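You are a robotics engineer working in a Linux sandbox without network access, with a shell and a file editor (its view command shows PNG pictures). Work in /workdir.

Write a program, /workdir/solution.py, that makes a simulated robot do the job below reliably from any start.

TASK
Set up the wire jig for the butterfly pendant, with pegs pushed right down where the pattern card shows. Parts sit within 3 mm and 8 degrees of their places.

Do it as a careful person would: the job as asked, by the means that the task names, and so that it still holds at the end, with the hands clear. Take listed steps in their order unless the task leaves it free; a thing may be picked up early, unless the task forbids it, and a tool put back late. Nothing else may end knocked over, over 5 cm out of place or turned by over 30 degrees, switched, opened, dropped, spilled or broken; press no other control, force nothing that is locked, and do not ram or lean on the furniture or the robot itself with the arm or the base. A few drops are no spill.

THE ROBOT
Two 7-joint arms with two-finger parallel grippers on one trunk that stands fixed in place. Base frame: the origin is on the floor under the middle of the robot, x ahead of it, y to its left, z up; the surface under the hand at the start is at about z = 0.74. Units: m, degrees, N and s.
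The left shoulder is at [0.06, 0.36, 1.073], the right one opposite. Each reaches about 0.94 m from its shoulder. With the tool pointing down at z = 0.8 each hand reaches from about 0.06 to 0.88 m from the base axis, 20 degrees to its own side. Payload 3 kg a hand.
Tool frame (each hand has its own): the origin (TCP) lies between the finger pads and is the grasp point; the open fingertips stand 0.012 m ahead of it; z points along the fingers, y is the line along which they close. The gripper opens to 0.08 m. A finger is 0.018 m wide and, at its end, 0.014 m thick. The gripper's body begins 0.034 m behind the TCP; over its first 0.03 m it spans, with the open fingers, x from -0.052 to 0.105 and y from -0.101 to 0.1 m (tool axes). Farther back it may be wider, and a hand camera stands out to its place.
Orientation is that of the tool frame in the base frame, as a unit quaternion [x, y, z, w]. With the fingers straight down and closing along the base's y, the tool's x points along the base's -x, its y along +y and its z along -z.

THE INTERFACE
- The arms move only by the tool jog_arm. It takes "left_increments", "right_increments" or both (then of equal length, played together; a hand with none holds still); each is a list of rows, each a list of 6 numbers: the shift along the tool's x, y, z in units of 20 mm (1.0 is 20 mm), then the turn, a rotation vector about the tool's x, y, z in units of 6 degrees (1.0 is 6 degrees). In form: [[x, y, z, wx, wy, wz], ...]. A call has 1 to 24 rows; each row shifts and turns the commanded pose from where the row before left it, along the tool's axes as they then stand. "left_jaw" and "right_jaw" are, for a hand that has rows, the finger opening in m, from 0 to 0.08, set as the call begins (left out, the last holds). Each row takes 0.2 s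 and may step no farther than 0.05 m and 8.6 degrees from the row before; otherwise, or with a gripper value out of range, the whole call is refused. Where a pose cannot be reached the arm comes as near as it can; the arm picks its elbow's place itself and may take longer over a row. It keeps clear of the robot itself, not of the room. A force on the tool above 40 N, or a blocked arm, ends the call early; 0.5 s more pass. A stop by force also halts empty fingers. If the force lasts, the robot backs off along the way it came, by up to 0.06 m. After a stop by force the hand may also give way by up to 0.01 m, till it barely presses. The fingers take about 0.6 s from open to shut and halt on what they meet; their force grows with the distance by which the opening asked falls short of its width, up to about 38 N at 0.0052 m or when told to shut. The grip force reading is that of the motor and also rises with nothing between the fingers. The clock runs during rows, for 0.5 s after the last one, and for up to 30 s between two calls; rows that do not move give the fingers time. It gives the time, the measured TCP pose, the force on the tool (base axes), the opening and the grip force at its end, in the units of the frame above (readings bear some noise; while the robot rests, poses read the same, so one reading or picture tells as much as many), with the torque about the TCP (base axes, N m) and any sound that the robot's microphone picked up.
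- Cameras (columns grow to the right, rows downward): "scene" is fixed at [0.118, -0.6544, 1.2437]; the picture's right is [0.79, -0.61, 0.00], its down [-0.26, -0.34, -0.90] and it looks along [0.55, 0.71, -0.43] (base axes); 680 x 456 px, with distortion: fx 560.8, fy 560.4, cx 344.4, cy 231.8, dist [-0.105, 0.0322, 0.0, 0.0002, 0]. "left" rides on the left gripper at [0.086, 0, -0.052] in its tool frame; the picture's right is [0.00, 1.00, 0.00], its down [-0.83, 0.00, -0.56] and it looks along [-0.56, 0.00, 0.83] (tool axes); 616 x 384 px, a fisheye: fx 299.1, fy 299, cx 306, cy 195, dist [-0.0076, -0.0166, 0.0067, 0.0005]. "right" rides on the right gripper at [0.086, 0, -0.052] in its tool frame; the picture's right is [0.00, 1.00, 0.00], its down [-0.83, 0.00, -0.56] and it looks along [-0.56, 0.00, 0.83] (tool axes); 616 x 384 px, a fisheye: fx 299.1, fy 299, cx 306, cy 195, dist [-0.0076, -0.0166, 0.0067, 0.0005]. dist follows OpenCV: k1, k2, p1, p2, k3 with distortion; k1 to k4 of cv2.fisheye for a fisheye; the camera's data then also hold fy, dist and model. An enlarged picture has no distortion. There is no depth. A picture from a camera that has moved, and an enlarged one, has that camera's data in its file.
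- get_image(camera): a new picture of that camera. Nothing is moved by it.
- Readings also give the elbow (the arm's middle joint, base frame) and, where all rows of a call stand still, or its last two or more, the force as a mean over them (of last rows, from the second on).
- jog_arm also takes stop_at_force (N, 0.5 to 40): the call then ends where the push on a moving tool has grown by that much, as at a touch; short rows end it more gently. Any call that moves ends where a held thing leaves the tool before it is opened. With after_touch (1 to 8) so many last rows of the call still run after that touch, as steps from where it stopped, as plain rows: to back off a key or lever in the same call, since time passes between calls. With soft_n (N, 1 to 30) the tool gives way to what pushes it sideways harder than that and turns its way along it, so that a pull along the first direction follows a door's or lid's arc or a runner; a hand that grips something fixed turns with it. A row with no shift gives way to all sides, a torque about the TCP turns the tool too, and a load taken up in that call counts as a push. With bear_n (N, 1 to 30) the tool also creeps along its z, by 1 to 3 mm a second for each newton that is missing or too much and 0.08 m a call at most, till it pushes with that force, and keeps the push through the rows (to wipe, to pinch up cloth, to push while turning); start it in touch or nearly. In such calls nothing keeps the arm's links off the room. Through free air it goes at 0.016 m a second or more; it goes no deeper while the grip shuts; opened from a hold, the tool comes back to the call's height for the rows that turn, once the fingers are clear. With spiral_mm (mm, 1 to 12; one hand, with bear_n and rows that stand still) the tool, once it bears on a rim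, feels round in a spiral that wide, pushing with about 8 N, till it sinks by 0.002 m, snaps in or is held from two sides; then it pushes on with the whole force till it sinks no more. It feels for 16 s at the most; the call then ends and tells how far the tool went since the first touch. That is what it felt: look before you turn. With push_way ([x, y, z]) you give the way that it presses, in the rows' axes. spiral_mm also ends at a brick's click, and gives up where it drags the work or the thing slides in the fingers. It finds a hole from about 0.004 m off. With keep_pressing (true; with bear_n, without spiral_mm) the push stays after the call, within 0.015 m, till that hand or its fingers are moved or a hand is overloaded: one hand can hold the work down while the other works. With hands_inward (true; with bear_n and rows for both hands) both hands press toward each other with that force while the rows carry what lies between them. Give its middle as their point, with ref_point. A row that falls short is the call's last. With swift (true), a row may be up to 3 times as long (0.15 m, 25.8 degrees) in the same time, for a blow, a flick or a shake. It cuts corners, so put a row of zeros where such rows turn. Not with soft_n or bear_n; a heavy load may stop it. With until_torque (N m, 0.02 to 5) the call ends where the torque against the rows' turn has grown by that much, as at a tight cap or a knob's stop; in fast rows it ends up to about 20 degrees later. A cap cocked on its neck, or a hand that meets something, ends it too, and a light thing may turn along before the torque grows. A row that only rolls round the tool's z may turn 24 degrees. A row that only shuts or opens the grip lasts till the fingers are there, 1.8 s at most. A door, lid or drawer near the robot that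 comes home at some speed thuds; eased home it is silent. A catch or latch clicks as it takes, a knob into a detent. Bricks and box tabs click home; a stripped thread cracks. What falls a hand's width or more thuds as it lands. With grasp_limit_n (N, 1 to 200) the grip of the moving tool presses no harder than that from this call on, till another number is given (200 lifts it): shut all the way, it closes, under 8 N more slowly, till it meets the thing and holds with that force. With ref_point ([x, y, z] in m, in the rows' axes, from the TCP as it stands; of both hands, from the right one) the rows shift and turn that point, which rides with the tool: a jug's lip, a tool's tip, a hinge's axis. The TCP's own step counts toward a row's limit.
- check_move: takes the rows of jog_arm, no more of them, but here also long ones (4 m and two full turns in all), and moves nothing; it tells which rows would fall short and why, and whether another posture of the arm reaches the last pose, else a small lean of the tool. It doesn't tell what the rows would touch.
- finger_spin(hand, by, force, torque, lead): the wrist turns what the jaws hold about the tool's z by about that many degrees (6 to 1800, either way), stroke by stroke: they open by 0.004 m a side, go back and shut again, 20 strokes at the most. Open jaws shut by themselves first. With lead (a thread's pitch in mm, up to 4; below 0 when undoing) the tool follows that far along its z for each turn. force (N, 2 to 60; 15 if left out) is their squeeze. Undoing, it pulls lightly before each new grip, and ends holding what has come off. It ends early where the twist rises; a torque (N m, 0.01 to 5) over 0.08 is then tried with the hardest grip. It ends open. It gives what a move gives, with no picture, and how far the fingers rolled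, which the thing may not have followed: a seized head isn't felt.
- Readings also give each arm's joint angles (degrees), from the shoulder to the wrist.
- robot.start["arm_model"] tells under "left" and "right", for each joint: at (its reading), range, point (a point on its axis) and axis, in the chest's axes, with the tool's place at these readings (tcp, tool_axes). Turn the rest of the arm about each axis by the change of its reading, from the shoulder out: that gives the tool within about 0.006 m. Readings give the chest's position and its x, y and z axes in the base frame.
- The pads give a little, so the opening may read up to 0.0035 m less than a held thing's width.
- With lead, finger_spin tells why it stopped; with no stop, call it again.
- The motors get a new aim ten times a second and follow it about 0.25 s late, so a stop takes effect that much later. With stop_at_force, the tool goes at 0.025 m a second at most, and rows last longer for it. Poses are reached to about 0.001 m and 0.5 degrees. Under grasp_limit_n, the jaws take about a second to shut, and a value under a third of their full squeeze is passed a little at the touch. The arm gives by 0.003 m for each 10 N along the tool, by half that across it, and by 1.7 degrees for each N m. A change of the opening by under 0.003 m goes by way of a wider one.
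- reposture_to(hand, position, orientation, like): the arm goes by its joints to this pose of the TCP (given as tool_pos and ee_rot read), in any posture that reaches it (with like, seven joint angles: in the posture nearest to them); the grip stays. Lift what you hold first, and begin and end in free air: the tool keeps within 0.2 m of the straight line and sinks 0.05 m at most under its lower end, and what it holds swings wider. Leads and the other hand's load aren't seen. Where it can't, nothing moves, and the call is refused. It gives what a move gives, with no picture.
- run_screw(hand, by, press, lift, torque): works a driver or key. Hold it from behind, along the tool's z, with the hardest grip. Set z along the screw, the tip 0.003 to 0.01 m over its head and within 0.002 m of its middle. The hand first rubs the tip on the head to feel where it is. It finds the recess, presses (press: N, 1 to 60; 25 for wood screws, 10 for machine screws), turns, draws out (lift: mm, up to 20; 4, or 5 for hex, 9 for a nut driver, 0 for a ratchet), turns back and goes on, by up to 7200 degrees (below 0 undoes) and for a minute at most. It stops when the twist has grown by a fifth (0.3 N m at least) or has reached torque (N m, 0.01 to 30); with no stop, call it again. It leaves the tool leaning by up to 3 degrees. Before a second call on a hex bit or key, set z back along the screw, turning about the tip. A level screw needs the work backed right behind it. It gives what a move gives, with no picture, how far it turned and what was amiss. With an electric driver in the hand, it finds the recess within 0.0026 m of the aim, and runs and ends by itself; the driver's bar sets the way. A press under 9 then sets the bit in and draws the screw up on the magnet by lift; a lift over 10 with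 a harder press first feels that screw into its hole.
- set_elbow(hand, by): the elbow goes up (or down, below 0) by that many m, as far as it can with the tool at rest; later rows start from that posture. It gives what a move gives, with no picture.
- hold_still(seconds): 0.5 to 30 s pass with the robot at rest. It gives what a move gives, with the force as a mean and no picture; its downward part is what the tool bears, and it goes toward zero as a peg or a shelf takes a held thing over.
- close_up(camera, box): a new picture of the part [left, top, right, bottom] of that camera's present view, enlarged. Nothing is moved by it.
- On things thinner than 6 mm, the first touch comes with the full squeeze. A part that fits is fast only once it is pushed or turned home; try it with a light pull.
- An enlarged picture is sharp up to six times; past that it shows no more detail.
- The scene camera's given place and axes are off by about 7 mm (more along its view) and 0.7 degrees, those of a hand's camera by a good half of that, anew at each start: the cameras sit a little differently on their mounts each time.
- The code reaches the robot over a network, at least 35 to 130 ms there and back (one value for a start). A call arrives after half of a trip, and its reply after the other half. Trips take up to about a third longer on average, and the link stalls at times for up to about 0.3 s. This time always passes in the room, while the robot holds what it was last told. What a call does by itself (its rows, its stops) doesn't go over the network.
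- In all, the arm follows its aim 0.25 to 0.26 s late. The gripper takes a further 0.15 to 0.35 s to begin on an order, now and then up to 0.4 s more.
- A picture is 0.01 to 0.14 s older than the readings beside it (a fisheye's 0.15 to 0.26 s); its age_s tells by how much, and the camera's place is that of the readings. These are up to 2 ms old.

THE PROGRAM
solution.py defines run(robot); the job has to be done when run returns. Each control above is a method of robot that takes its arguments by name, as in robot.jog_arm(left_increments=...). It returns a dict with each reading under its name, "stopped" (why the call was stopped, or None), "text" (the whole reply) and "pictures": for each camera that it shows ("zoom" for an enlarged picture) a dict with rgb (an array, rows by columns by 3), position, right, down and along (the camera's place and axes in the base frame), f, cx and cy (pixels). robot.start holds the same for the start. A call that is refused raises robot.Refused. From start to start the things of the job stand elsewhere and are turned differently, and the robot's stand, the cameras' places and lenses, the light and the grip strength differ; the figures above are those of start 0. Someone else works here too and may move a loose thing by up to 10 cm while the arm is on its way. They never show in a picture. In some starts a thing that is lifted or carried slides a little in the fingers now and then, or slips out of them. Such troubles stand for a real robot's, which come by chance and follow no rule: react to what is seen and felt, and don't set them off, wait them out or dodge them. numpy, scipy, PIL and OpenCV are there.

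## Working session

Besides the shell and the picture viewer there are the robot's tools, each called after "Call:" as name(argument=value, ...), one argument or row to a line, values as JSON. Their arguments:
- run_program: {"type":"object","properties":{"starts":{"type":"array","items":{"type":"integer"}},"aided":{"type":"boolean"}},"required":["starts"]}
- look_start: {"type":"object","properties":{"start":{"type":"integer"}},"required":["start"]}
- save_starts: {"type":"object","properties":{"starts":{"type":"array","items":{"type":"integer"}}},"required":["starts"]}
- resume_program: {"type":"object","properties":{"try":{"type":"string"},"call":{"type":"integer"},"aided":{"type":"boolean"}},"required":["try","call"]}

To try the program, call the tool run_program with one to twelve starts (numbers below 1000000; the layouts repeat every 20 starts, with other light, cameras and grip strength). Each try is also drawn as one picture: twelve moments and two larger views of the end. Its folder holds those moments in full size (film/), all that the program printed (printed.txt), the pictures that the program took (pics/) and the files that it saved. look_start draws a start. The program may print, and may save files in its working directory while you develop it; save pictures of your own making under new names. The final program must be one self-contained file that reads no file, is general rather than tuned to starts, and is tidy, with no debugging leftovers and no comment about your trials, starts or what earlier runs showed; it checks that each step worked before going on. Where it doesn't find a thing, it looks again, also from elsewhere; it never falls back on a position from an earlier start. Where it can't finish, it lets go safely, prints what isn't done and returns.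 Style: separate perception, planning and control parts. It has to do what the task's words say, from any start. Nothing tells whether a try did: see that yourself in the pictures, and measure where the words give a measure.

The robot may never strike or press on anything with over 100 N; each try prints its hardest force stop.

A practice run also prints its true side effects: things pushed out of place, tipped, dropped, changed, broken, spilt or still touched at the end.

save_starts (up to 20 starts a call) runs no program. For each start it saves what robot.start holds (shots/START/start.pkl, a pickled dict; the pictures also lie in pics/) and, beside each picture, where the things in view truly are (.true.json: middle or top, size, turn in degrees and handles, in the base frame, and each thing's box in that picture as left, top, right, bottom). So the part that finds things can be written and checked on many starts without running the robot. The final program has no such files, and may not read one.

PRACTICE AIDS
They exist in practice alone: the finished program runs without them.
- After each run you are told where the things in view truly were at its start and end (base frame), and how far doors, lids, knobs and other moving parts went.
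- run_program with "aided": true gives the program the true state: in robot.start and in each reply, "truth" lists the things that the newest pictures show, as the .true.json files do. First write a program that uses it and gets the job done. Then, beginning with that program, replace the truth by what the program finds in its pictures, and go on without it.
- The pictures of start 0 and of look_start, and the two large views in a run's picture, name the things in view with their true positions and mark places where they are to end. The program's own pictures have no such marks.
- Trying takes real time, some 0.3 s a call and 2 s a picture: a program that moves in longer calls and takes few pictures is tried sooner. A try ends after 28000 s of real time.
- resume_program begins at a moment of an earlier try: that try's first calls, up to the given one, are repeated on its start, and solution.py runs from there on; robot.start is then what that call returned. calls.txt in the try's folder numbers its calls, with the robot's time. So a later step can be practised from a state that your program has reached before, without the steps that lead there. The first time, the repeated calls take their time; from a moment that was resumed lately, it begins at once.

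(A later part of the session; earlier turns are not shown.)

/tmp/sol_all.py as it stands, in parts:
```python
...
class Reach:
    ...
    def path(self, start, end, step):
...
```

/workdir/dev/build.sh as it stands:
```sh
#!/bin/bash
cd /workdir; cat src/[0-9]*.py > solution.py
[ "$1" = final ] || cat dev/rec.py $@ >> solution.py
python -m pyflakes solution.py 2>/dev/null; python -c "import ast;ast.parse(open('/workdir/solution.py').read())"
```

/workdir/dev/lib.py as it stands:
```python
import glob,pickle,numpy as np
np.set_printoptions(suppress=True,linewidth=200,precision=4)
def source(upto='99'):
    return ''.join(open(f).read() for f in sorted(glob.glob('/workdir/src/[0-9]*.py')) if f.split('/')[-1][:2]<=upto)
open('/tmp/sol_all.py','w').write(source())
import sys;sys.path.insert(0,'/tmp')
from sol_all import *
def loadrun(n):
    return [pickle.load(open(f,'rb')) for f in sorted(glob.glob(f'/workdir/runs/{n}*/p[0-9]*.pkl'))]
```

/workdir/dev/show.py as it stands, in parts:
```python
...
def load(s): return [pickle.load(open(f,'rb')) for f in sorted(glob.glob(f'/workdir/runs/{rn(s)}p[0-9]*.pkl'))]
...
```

```bash
cd /workdir && cat dev/m.py; python - <<'E'
import sys;sys.path.insert(0,'dev')
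from lib import *
P=loadrun('039_start4136')
for i,p in enumerate(P):
    if 80<=i<=130: print(i,p['call'],p['tag'],p['cam'],list(p['seated']))
E
```

```text
import sys,cv2,numpy as np
# usage: m.py out cols size files...
out,cols,size=sys.argv[1],int(sys.argv[2]),int(sys.argv[3])
ims=[]
for f in sys.argv[4:]:
    im=cv2.imread(f);s=size/im.shape[1];im=cv2.resize(im,None,fx=s,fy=s,interpolation=cv2.INTER_AREA if s<1 else cv2.INTER_CUBIC)
    cv2.putText(im,f.split('/')[-1],(4,14),0,0.45,(0,255,255),1);ims.append(im)
rows=[]
for i in range(0,len(ims),cols):
    r=ims[i:i+cols];h=max(m.shape[0] for m in r);c=np.zeros((h,size*cols,3),np.uint8)
    for j,m in enumerate(r):c[:m.shape[0],j*size:j*size+m.shape[1]]=m[:,:size]
    rows.append(c)
cv2.imwrite(out,np.vstack(rows))
80 335 survey right [(7, 1), (6, 5), (4, 6), (4, 2), (4, 4), (2, 5), (5, 0), (1, 1), (3, 0)]
81 337 survey right [(7, 1), (6, 5), (4, 6), (4, 2), (4, 4), (2, 5), (5, 0), (1, 1), (3, 0)]
82 339 survey/read_card right [(7, 1), (6, 5), (4, 6), (4, 2), (4, 4), (2, 5), (5, 0), (1, 1), (3, 0)]
83 340 survey/read_card right [(7, 1), (6, 5), (4, 6), (4, 2), (4, 4), (2, 5), (5, 0), (1, 1), (3, 0)]
84 343 survey/check_plate left [(7, 1), (6, 5), (4, 6), (4, 2), (4, 4), (2, 5), (5, 0), (1, 1), (3, 0)]
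85 346 handle right [(7, 1), (6, 5), (4, 6), (4, 2), (4, 4), (2, 5), (5, 0), (1, 1), (3, 0)]
86 349 handle/pick left [(7, 1), (6, 5), (4, 6), (4, 2), (4, 4), (2, 5), (5, 0), (1, 1), (3, 0)]
87 367 handle/seat right [(7, 1), (6, 5), (4, 6), (4, 2), (4, 4), (2, 5), (5, 0), (1, 1), (3, 0)]
88 368 handle/seat right [(7, 1), (6, 5), (4, 6), (4, 2), (4, 4), (2, 5), (5, 0), (1, 1), (3, 0)]
89 376 handle/seat right [(7, 1), (6, 5), (4, 6), (4, 2), (4, 4), (2, 5), (5, 0), (1, 1), (3, 0)]
90 380 search left [(7, 1), (6, 5), (4, 6), (4, 2), (4, 4), (2, 5), (5, 0), (1, 1), (3, 0), (2, 3)]
91 382 handle left [(7, 1), (6, 5), (4, 6), (4, 2), (4, 4), (2, 5), (5, 0), (1, 1), (3, 0), (2, 3)]
92 386 handle/pick left [(7, 1), (6, 5), (4, 6), (4, 2), (4, 4), (2, 5), (5, 0), (1, 1), (3, 0), (2, 3)]
93 400 handle/put_down right [(7, 1), (6, 5), (4, 6), (4, 2), (4, 4), (2, 5), (5, 0), (1, 1), (3, 0), (2, 3)]
94 402 handle right [(7, 1), (6, 5), (4, 6), (4, 2), (4, 4), (2, 5), (5, 0), (1, 1), (3, 0), (2, 3)]
95 413 handle/shove right [(7, 1), (6, 5), (4, 6), (4, 2), (4, 4), (2, 5), (5, 0), (1, 1), (3, 0), (2, 3)]
96 416 handle right [(7, 1), (6, 5), (4, 6), (4, 2), (4, 4), (2, 5), (5, 0), (1, 1), (3, 0), (2, 3)]
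97 419 handle/pick right [(7, 1), (6, 5), (4, 6), (4, 2), (4, 4), (2, 5), (5, 0), (1, 1), (3, 0), (2, 3)]
98 440 survey left [(7, 1), (6, 5), (4, 6), (4, 2), (4, 4), (2, 5), (5, 0), (1, 1), (3, 0), (2, 3)]
99 442 survey left [(7, 1), (6, 5), (4, 6), (4, 2), (4, 4), (2, 5), (5, 0), (1, 1), (3, 0), (2, 3)]
100 444 survey left [(7, 1), (6, 5), (4, 6), (4, 2), (4, 4), (2, 5), (5, 0), (1, 1), (3, 0), (2, 3)]
101 446 survey left [(7, 1), (6, 5), (4, 6), (4, 2), (4, 4), (2, 5), (5, 0), (1, 1), (3, 0), (2, 3)]
102 449 survey right [(7, 1), (6, 5), (4, 6), (4, 2), (4, 4), (2, 5), (5, 0), (1, 1), (3, 0), (2, 3)]
103 451 survey right [(7, 1), (6, 5), (4, 6), (4, 2), (4, 4), (2, 5), (5, 0), (1, 1), (3, 0), (2, 3)]
104 453 survey right [(7, 1), (6, 5), (4, 6), (4, 2), (4, 4), (2, 5), (5, 0), (1, 1), (3, 0), (2, 3)]
105 455 survey right [(7, 1), (6, 5), (4, 6), (4, 2), (4, 4), (2, 5), (5, 0), (1, 1), (3, 0), (2, 3)]
106 457 survey/read_card right [(7, 1), (6, 5), (4, 6), (4, 2), (4, 4), (2, 5), (5, 0), (1, 1), (3, 0), (2, 3)]
107 458 survey/read_card right [(7, 1), (6, 5), (4, 6), (4, 2), (4, 4), (2, 5), (5, 0), (1, 1), (3, 0), (2, 3)]
108 461 survey/check_plate left [(7, 1), (6, 5), (4, 6), (4, 2), (4, 4), (2, 5), (5, 0), (1, 1), (3, 0), (2, 3)]
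109 463 handle left [(7, 1), (6, 5), (4, 6), (4, 4), (2, 5), (5, 0), (1, 1), (3, 0), (2, 3)]
110 465 handle/pick left [(7, 1), (6, 5), (4, 6), (4, 4), (2, 5), (5, 0), (1, 1), (3, 0), (2, 3)]
111 480 handle/put_down right [(7, 1), (6, 5), (4, 6), (4, 4), (2, 5), (5, 0), (1, 1), (3, 0), (2, 3)]
112 483 handle left [(7, 1), (6, 5), (4, 6), (4, 4), (2, 5), (5, 0), (1, 1), (3, 0), (2, 3)]
113 487 handle/pick right [(7, 1), (6, 5), (4, 6), (4, 4), (2, 5), (5, 0), (1, 1), (3, 0), (2, 3)]
114 500 handle/put_down right [(7, 1), (6, 5), (4, 6), (4, 4), (2, 5), (5, 0), (1, 1), (3, 0), (2, 3)]
115 502 handle right [(7, 1), (6, 5), (4, 6), (4, 4), (2, 5), (5, 0), (1, 1), (3, 0), (2, 3)]
116 505 handle/pick left [(7, 1), (6, 5), (4, 6), (4, 4), (2, 5), (5, 0), (1, 1), (3, 0), (2, 3)]
117 522 handle/seat right [(7, 1), (6, 5), (4, 6), (4, 4), (2, 5), (5, 0), (1, 1), (3, 0), (2, 3)]
118 523 handle/seat right [(7, 1), (6, 5), (4, 6), (4, 4), (2, 5), (5, 0), (1, 1), (3, 0), (2, 3)]
119 530 handle/seat right [(7, 1), (6, 5), (4, 6), (4, 4), (2, 5), (5, 0), (1, 1), (3, 0), (2, 3)]
120 532 handle right [(7, 1), (6, 5), (4, 6), (4, 4), (2, 5), (5, 0), (1, 1), (3, 0), (2, 3), (4, 2)]
121 537 handle/pick right [(7, 1), (6, 5), (4, 6), (4, 4), (2, 5), (5, 0), (1, 1), (3, 0), (2, 3), (4, 2)]
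122 554 handle/seat left [(7, 1), (6, 5), (4, 6), (4, 4), (2, 5), (5, 0), (1, 1), (3, 0), (2, 3), (4, 2)]
123 555 handle/seat left [(7, 1), (6, 5), (4, 6), (4, 4), (2, 5), (5, 0), (1, 1), (3, 0), (2, 3), (4, 2)]
124 563 handle/seat left [(7, 1), (6, 5), (4, 6), (4, 4), (2, 5), (5, 0), (1, 1), (3, 0), (2, 3), (4, 2)]
125 565 check_plate left [(7, 1), (6, 5), (4, 6), (4, 4), (2, 5), (5, 0), (1, 1), (3, 0), (2, 3), (4, 2), (6, 3)]
126 569 survey left [(7, 1), (6, 5), (4, 6), (4, 4), (5, 0), (1, 1), (3, 0), (2, 3), (4, 2), (6, 3)]
127 571 survey left [(7, 1), (6, 5), (4, 6), (4, 4), (5, 0), (1, 1), (3, 0), (2, 3), (4, 2), (6, 3)]
128 573 survey left [(7, 1), (6, 5), (4, 6), (4, 4), (5, 0), (1, 1), (3, 0), (2, 3), (4, 2), (6, 3)]
129 575 survey left [(7, 1), (6, 5), (4, 6), (4, 4), (5, 0), (1, 1), (3, 0), (2, 3), (4, 2), (6, 3)]
130 578 survey right [(7, 1), (6, 5), (4, 6), (4, 4), (5, 0), (1, 1), (3, 0), (2, 3), (4, 2), (6, 3)]
```

```bash
cd /workdir && cat > dev/pm.py <<'E'
import sys,cv2,numpy as np,pickle
d='/workdir/runs/'+sys.argv[1]
ims=[]
for n in sys.argv[2:]:
    p=pickle.load(open(d+'/p%03d.pkl'%int(n),'rb'))
    im=cv2.resize(np.ascontiguousarray(np.asarray(p['rgb'])[...,::-1]),(480,480));cv2.putText(im,n+' '+p['tag'],(5,22),0,0.7,(0,255,255),2);ims.append(im)
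while len(ims)%3: ims.append(ims[0]*0)
cv2.imwrite('/workdir/dev/m1.png',np.vstack([np.hstack(ims[i:i+3]) for i in range(0,len(ims),3)]))
E
python dev/pm.py 039_start4136 84 108 109 110 112 113 117 122 125
```

```text
(no output)
```

View /workdir/dev/m1.png

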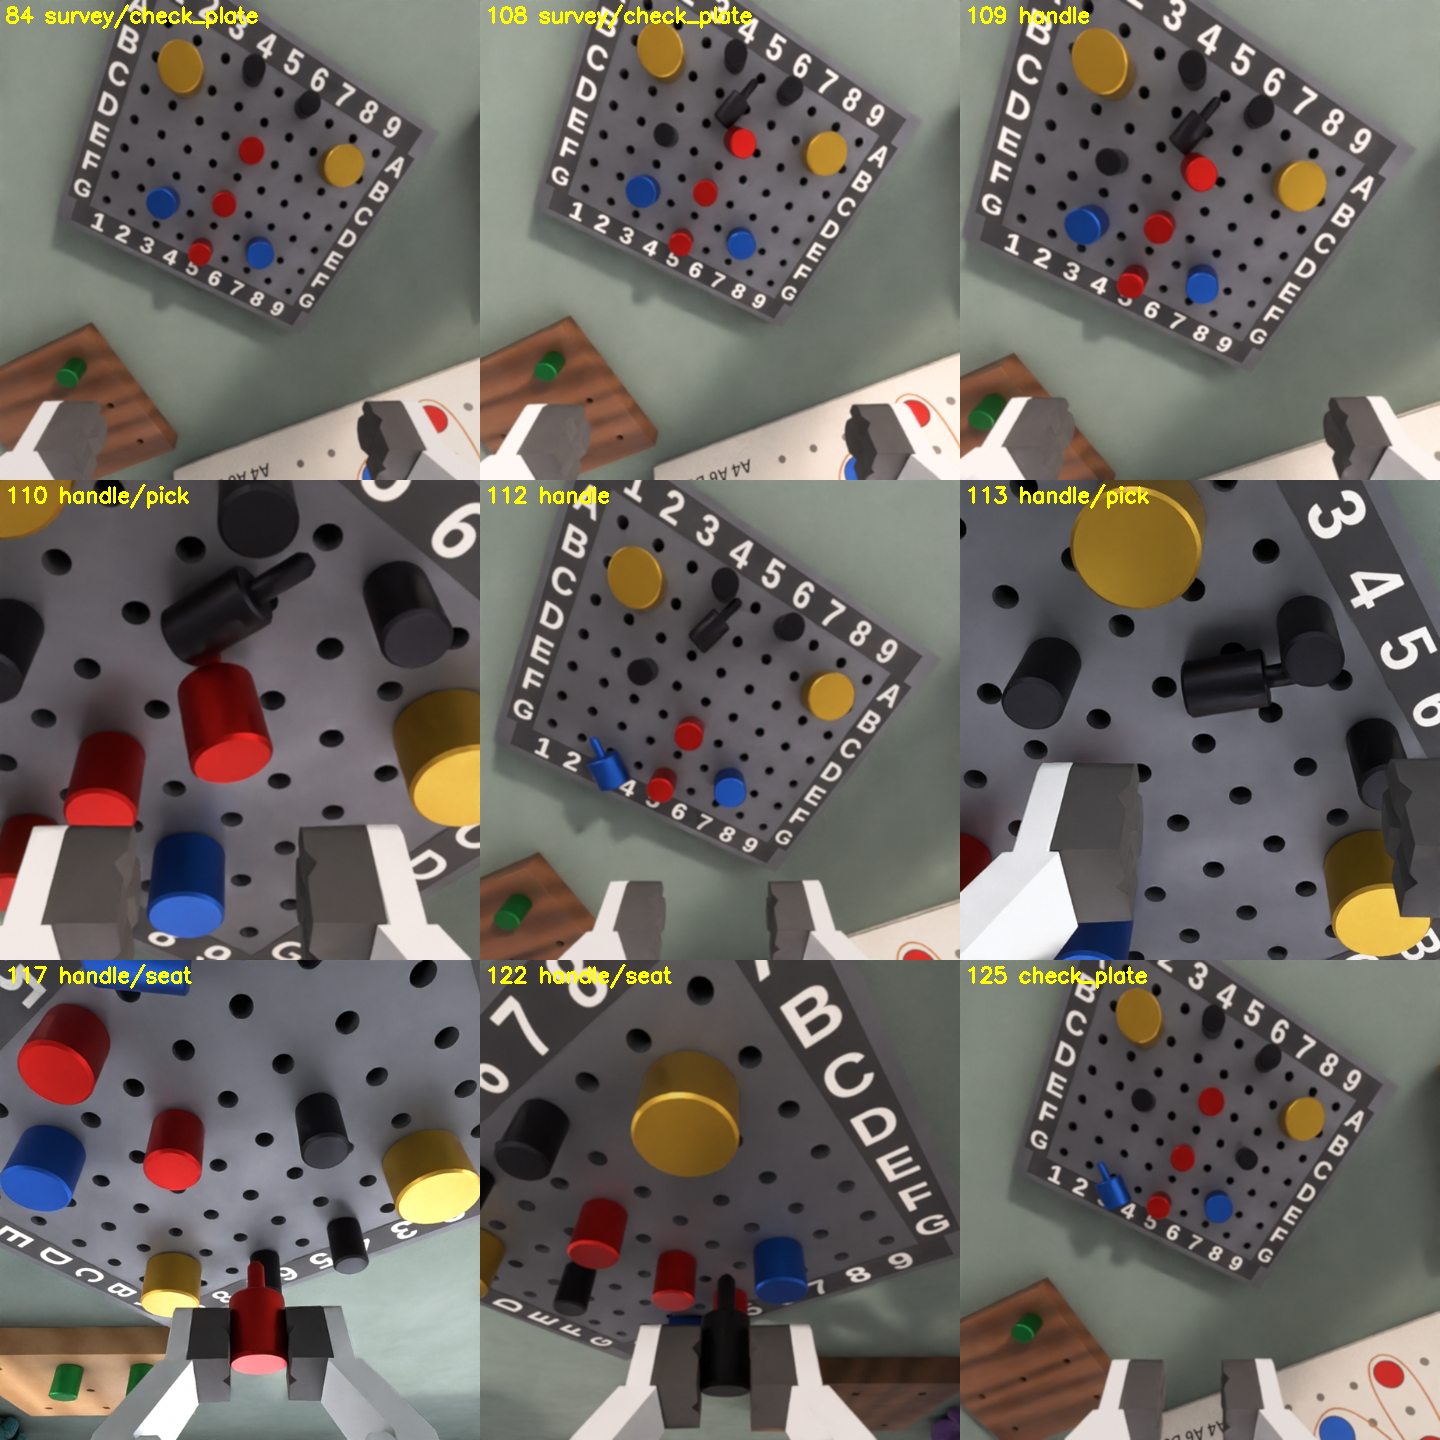

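```bash
cd /workdir && python - <<'E'
import sys;sys.path.insert(0,'dev')
from lib import *
P=loadrun('039_start4136')
print(P[108]['truth'][0] if isinstance(P[108]['truth'],list) else type(P[108]['truth']))
for i in (84,87,89,90,94,96,97,98,99,100,101,102,103,104,105,106,108,109,110,111,112,113,125):
    t=P[i]['truth']
    if isinstance(t,dict): t=sum(t.values(),[])
    out=[]
    for o in t or []:
        pos=o.get('middle') or o.get('top')
        if ('peg' in o['name'] and 0.5<pos[0]<0.7 and 0<pos[1]<0.2) or 'plate' in o['name'] or 'jig' in o['name']: out.append((o['name'][:12],*np.round(pos,4).tolist()))
    print(i,P[i]['state']['time'],out)
E
```

```text
{'name': 'wire jig plate', 'centre': [0.599, 0.095, 0.748], 'size': [0.2, 0.164, 0.016], 'yaw': 36.0, 'tilt': 0, 'foot_top_z': [0.74, 0.756]}Traceback (most recent call last):
  File "<stdin>", line 11, in <module>
    return _wrapfunc(a, 'round', decimals=decimals, out=out)
    return _wrapit(obj, method, *args, **kwds)
    result = getattr(arr, method)(*args, **kwds)
TypeError: unsupported operand type(s) for *: 'NoneType' and 'float'
```

```bash
cd /workdir && python - <<'E'
import sys;sys.path.insert(0,'dev')
from lib import *
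P=loadrun('039_start4136')
for i in (84,89,90,96,97,98,99,102,108,109,110,111,112,113,125):
    t=P[i]['truth']
    out=[]
    for o in t or []:
        pos=o.get('centre')
        if pos and (('peg' in o['name'] and 0.5<pos[0]<0.7 and 0<pos[1]<0.2) or 'plate' in o['name']): out.append(f"{o['name'][:9]} {pos} t{o.get('tilt')}")
    print(i,P[i]['state']['time'],'; '.join(out))
E
```

```text
84 633.1 wire jig  [0.599, 0.095, 0.748] t0; blue jig  [0.649, 0.087, 0.759] t0; gold jig  [0.621, 0.156, 0.759] t0; red jig p [0.589, 0.11, 0.759] t0; black jig [0.581, 0.15, 0.759] t0; black jig [0.552, 0.129, 0.759] t0; red jig p [0.609, 0.081, 0.759] t0; blue jig  [0.591, 0.046, 0.759] t0; red jig p [0.631, 0.051, 0.759] t0; gold jig  [0.534, 0.093, 0.759] t0
89 709.1 wire jig  [0.599, 0.095, 0.748] t0; blue jig  [0.649, 0.087, 0.759] t0; gold jig  [0.621, 0.156, 0.759] t0; red jig p [0.589, 0.11, 0.759] t0; black jig [0.581, 0.15, 0.759] t0; black jig [0.552, 0.129, 0.759] t0; red jig p [0.609, 0.081, 0.759] t0; blue jig  [0.591, 0.046, 0.759] t0; red jig p [0.631, 0.051, 0.759] t0; black jig [0.57, 0.075, 0.759] t0; gold jig  [0.534, 0.093, 0.759] t0
90 719.7 wire jig  [0.599, 0.095, 0.748] t0; blue jig  [0.649, 0.087, 0.759] t0; gold jig  [0.621, 0.156, 0.759] t0; red jig p [0.589, 0.11, 0.759] t0; black jig [0.581, 0.15, 0.759] t0; black jig [0.552, 0.129, 0.759] t0; red jig p [0.609, 0.081, 0.759] t0; blue jig  [0.591, 0.046, 0.759] t0; red jig p [0.631, 0.051, 0.759] t0; black jig [0.57, 0.075, 0.759] t0; gold jig  [0.534, 0.093, 0.759] t0
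96 820.5 wire jig  [0.599, 0.095, 0.748] t0; blue jig  [0.649, 0.087, 0.759] t0; gold jig  [0.621, 0.156, 0.759] t0; red jig p [0.589, 0.11, 0.759] t0; black jig [0.581, 0.15, 0.759] t0; black jig [0.552, 0.129, 0.759] t0; red jig p [0.609, 0.081, 0.759] t0; blue jig  [0.591, 0.046, 0.759] t0; red jig p [0.631, 0.051, 0.759] t0; black jig [0.57, 0.075, 0.759] t0; gold jig  [0.534, 0.093, 0.759] t0
97 829.8 wire jig  [0.599, 0.095, 0.748] t0; blue jig  [0.649, 0.087, 0.759] t0; gold jig  [0.621, 0.156, 0.759] t0; red jig p [0.589, 0.11, 0.759] t0; black jig [0.581, 0.15, 0.759] t0; black jig [0.552, 0.129, 0.759] t0; red jig p [0.609, 0.081, 0.759] t0; blue jig  [0.591, 0.046, 0.759] t0; red jig p [0.631, 0.051, 0.759] t0; black jig [0.57, 0.075, 0.759] t0; gold jig  [0.534, 0.093, 0.759] t0
98 875.6 wire jig  [0.599, 0.095, 0.748] t0; blue jig  [0.649, 0.087, 0.759] t0; gold jig  [0.621, 0.156, 0.759] t0; red jig p [0.591, 0.111, 0.766] t16; black jig [0.573, 0.121, 0.762] t90; black jig [0.581, 0.15, 0.759] t0; black jig [0.553, 0.129, 0.759] t0; red jig p [0.609, 0.081, 0.759] t0; blue jig  [0.591, 0.046, 0.759] t0; red jig p [0.631, 0.051, 0.759] t0; black jig [0.57, 0.075, 0.759] t0; gold jig  [0.534, 0.093, 0.759] t0
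99 878.8 wire jig  [0.599, 0.095, 0.748] t0; blue jig  [0.649, 0.087, 0.759] t0; gold jig  [0.621, 0.156, 0.759] t0; red jig p [0.591, 0.111, 0.766] t16; black jig [0.573, 0.121, 0.762] t90; black jig [0.581, 0.15, 0.759] t0; black jig [0.553, 0.129, 0.759] t0; red jig p [0.609, 0.081, 0.759] t0; blue jig  [0.591, 0.046, 0.759] t0; red jig p [0.631, 0.051, 0.759] t0; black jig [0.57, 0.075, 0.759] t0; gold jig  [0.534, 0.093, 0.759] t0
102 892.1 wire jig  [0.599, 0.095, 0.748] t0; blue jig  [0.649, 0.087, 0.759] t0; gold jig  [0.621, 0.156, 0.759] t0; red jig p [0.591, 0.111, 0.766] t16; black jig [0.573, 0.121, 0.762] t90; black jig [0.581, 0.15, 0.759] t0; black jig [0.553, 0.129, 0.759] t0; red jig p [0.609, 0.081, 0.759] t0; blue jig  [0.591, 0.046, 0.759] t0; red jig p [0.631, 0.051, 0.759] t0; black jig [0.57, 0.075, 0.759] t0; gold jig  [0.534, 0.093, 0.759] t0
108 914.2 wire jig  [0.599, 0.095, 0.748] t0; blue jig  [0.649, 0.087, 0.759] t0; gold jig  [0.621, 0.156, 0.759] t0; red jig p [0.591, 0.111, 0.766] t16; black jig [0.573, 0.121, 0.762] t90; black jig [0.581, 0.15, 0.759] t0; black jig [0.553, 0.129, 0.759] t0; red jig p [0.609, 0.081, 0.759] t0; blue jig  [0.591, 0.046, 0.759] t0; red jig p [0.631, 0.051, 0.759] t0; black jig [0.57, 0.075, 0.759] t0; gold jig  [0.534, 0.093, 0.759] t0
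109 925.9 wire jig  [0.599, 0.095, 0.748] t0; blue jig  [0.649, 0.087, 0.759] t0; gold jig  [0.621, 0.156, 0.759] t0; red jig p [0.591, 0.111, 0.766] t16; black jig [0.573, 0.121, 0.762] t90; black jig [0.581, 0.15, 0.759] t0; black jig [0.553, 0.129, 0.759] t0; red jig p [0.609, 0.081, 0.759] t0; blue jig  [0.591, 0.046, 0.759] t0; red jig p [0.631, 0.051, 0.759] t0; black jig [0.57, 0.075, 0.759] t0; gold jig  [0.534, 0.093, 0.759] t0
110 930.0 wire jig  [0.599, 0.095, 0.748] t0; blue jig  [0.649, 0.087, 0.759] t0; gold jig  [0.621, 0.156, 0.759] t0; red jig p [0.591, 0.111, 0.766] t16; black jig [0.573, 0.121, 0.762] t90; black jig [0.581, 0.15, 0.759] t0; black jig [0.553, 0.129, 0.759] t0; red jig p [0.609, 0.081, 0.759] t0; blue jig  [0.591, 0.046, 0.759] t0; red jig p [0.631, 0.051, 0.759] t0; black jig [0.57, 0.075, 0.759] t0; gold jig  [0.534, 0.093, 0.759] t0
111 957.7 wire jig  [0.599, 0.097, 0.748] t0; blue jig  [0.65, 0.089, 0.759] t0; gold jig  [0.622, 0.158, 0.759] t0; black jig [0.566, 0.12, 0.762] t90; black jig [0.583, 0.151, 0.759] t0; black jig [0.554, 0.13, 0.759] t0; red jig p [0.61, 0.082, 0.759] t0; blue jig  [0.603, 0.03, 0.765] t89; red jig p [0.631, 0.053, 0.759] t0; black jig [0.57, 0.076, 0.759] t0; gold jig  [0.535, 0.095, 0.759] t0
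112 965.5 wire jig  [0.599, 0.097, 0.748] t0; blue jig  [0.65, 0.089, 0.759] t0; gold jig  [0.622, 0.158, 0.759] t0; black jig [0.566, 0.12, 0.762] t90; black jig [0.583, 0.151, 0.759] t0; black jig [0.554, 0.13, 0.759] t0; red jig p [0.61, 0.082, 0.759] t0; blue jig  [0.603, 0.03, 0.765] t89; red jig p [0.631, 0.053, 0.759] t0; black jig [0.57, 0.076, 0.759] t0; gold jig  [0.535, 0.095, 0.759] t0
113 978.0 wire jig  [0.599, 0.097, 0.748] t0; blue jig  [0.65, 0.089, 0.759] t0; gold jig  [0.622, 0.158, 0.759] t0; black jig [0.566, 0.12, 0.762] t90; black jig [0.583, 0.151, 0.759] t0; black jig [0.554, 0.13, 0.759] t0; red jig p [0.61, 0.082, 0.759] t0; blue jig  [0.603, 0.03, 0.765] t89; red jig p [0.631, 0.053, 0.759] t0; black jig [0.57, 0.076, 0.759] t0; gold jig  [0.535, 0.095, 0.759] t0
125 1128.1 wire jig  [0.599, 0.097, 0.748] t0; blue jig  [0.65, 0.089, 0.759] t0; gold jig  [0.622, 0.158, 0.759] t0; red jig p [0.589, 0.112, 0.759] t0; black jig [0.629, 0.118, 0.759] t0; black jig [0.583, 0.151, 0.759] t0; black jig [0.553, 0.13, 0.759] t0; red jig p [0.61, 0.082, 0.759] t0; blue jig  [0.604, 0.03, 0.765] t89; red jig p [0.631, 0.053, 0.759] t0; black jig [0.57, 0.076, 0.759] t0; gold jig  [0.535, 0.094, 0.759] t0
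```

```bash
cd /workdir && dev/build.sh final && awk 'length>120' solution.py | wc -l; grep -n -i "truth\|pickle\|Recorder\|open(" solution.py; wc -l solution.py; cp solution.py dev/solution_v40.py; cp -r src dev/src_v40
```

```text
0
1964 solution.py
```

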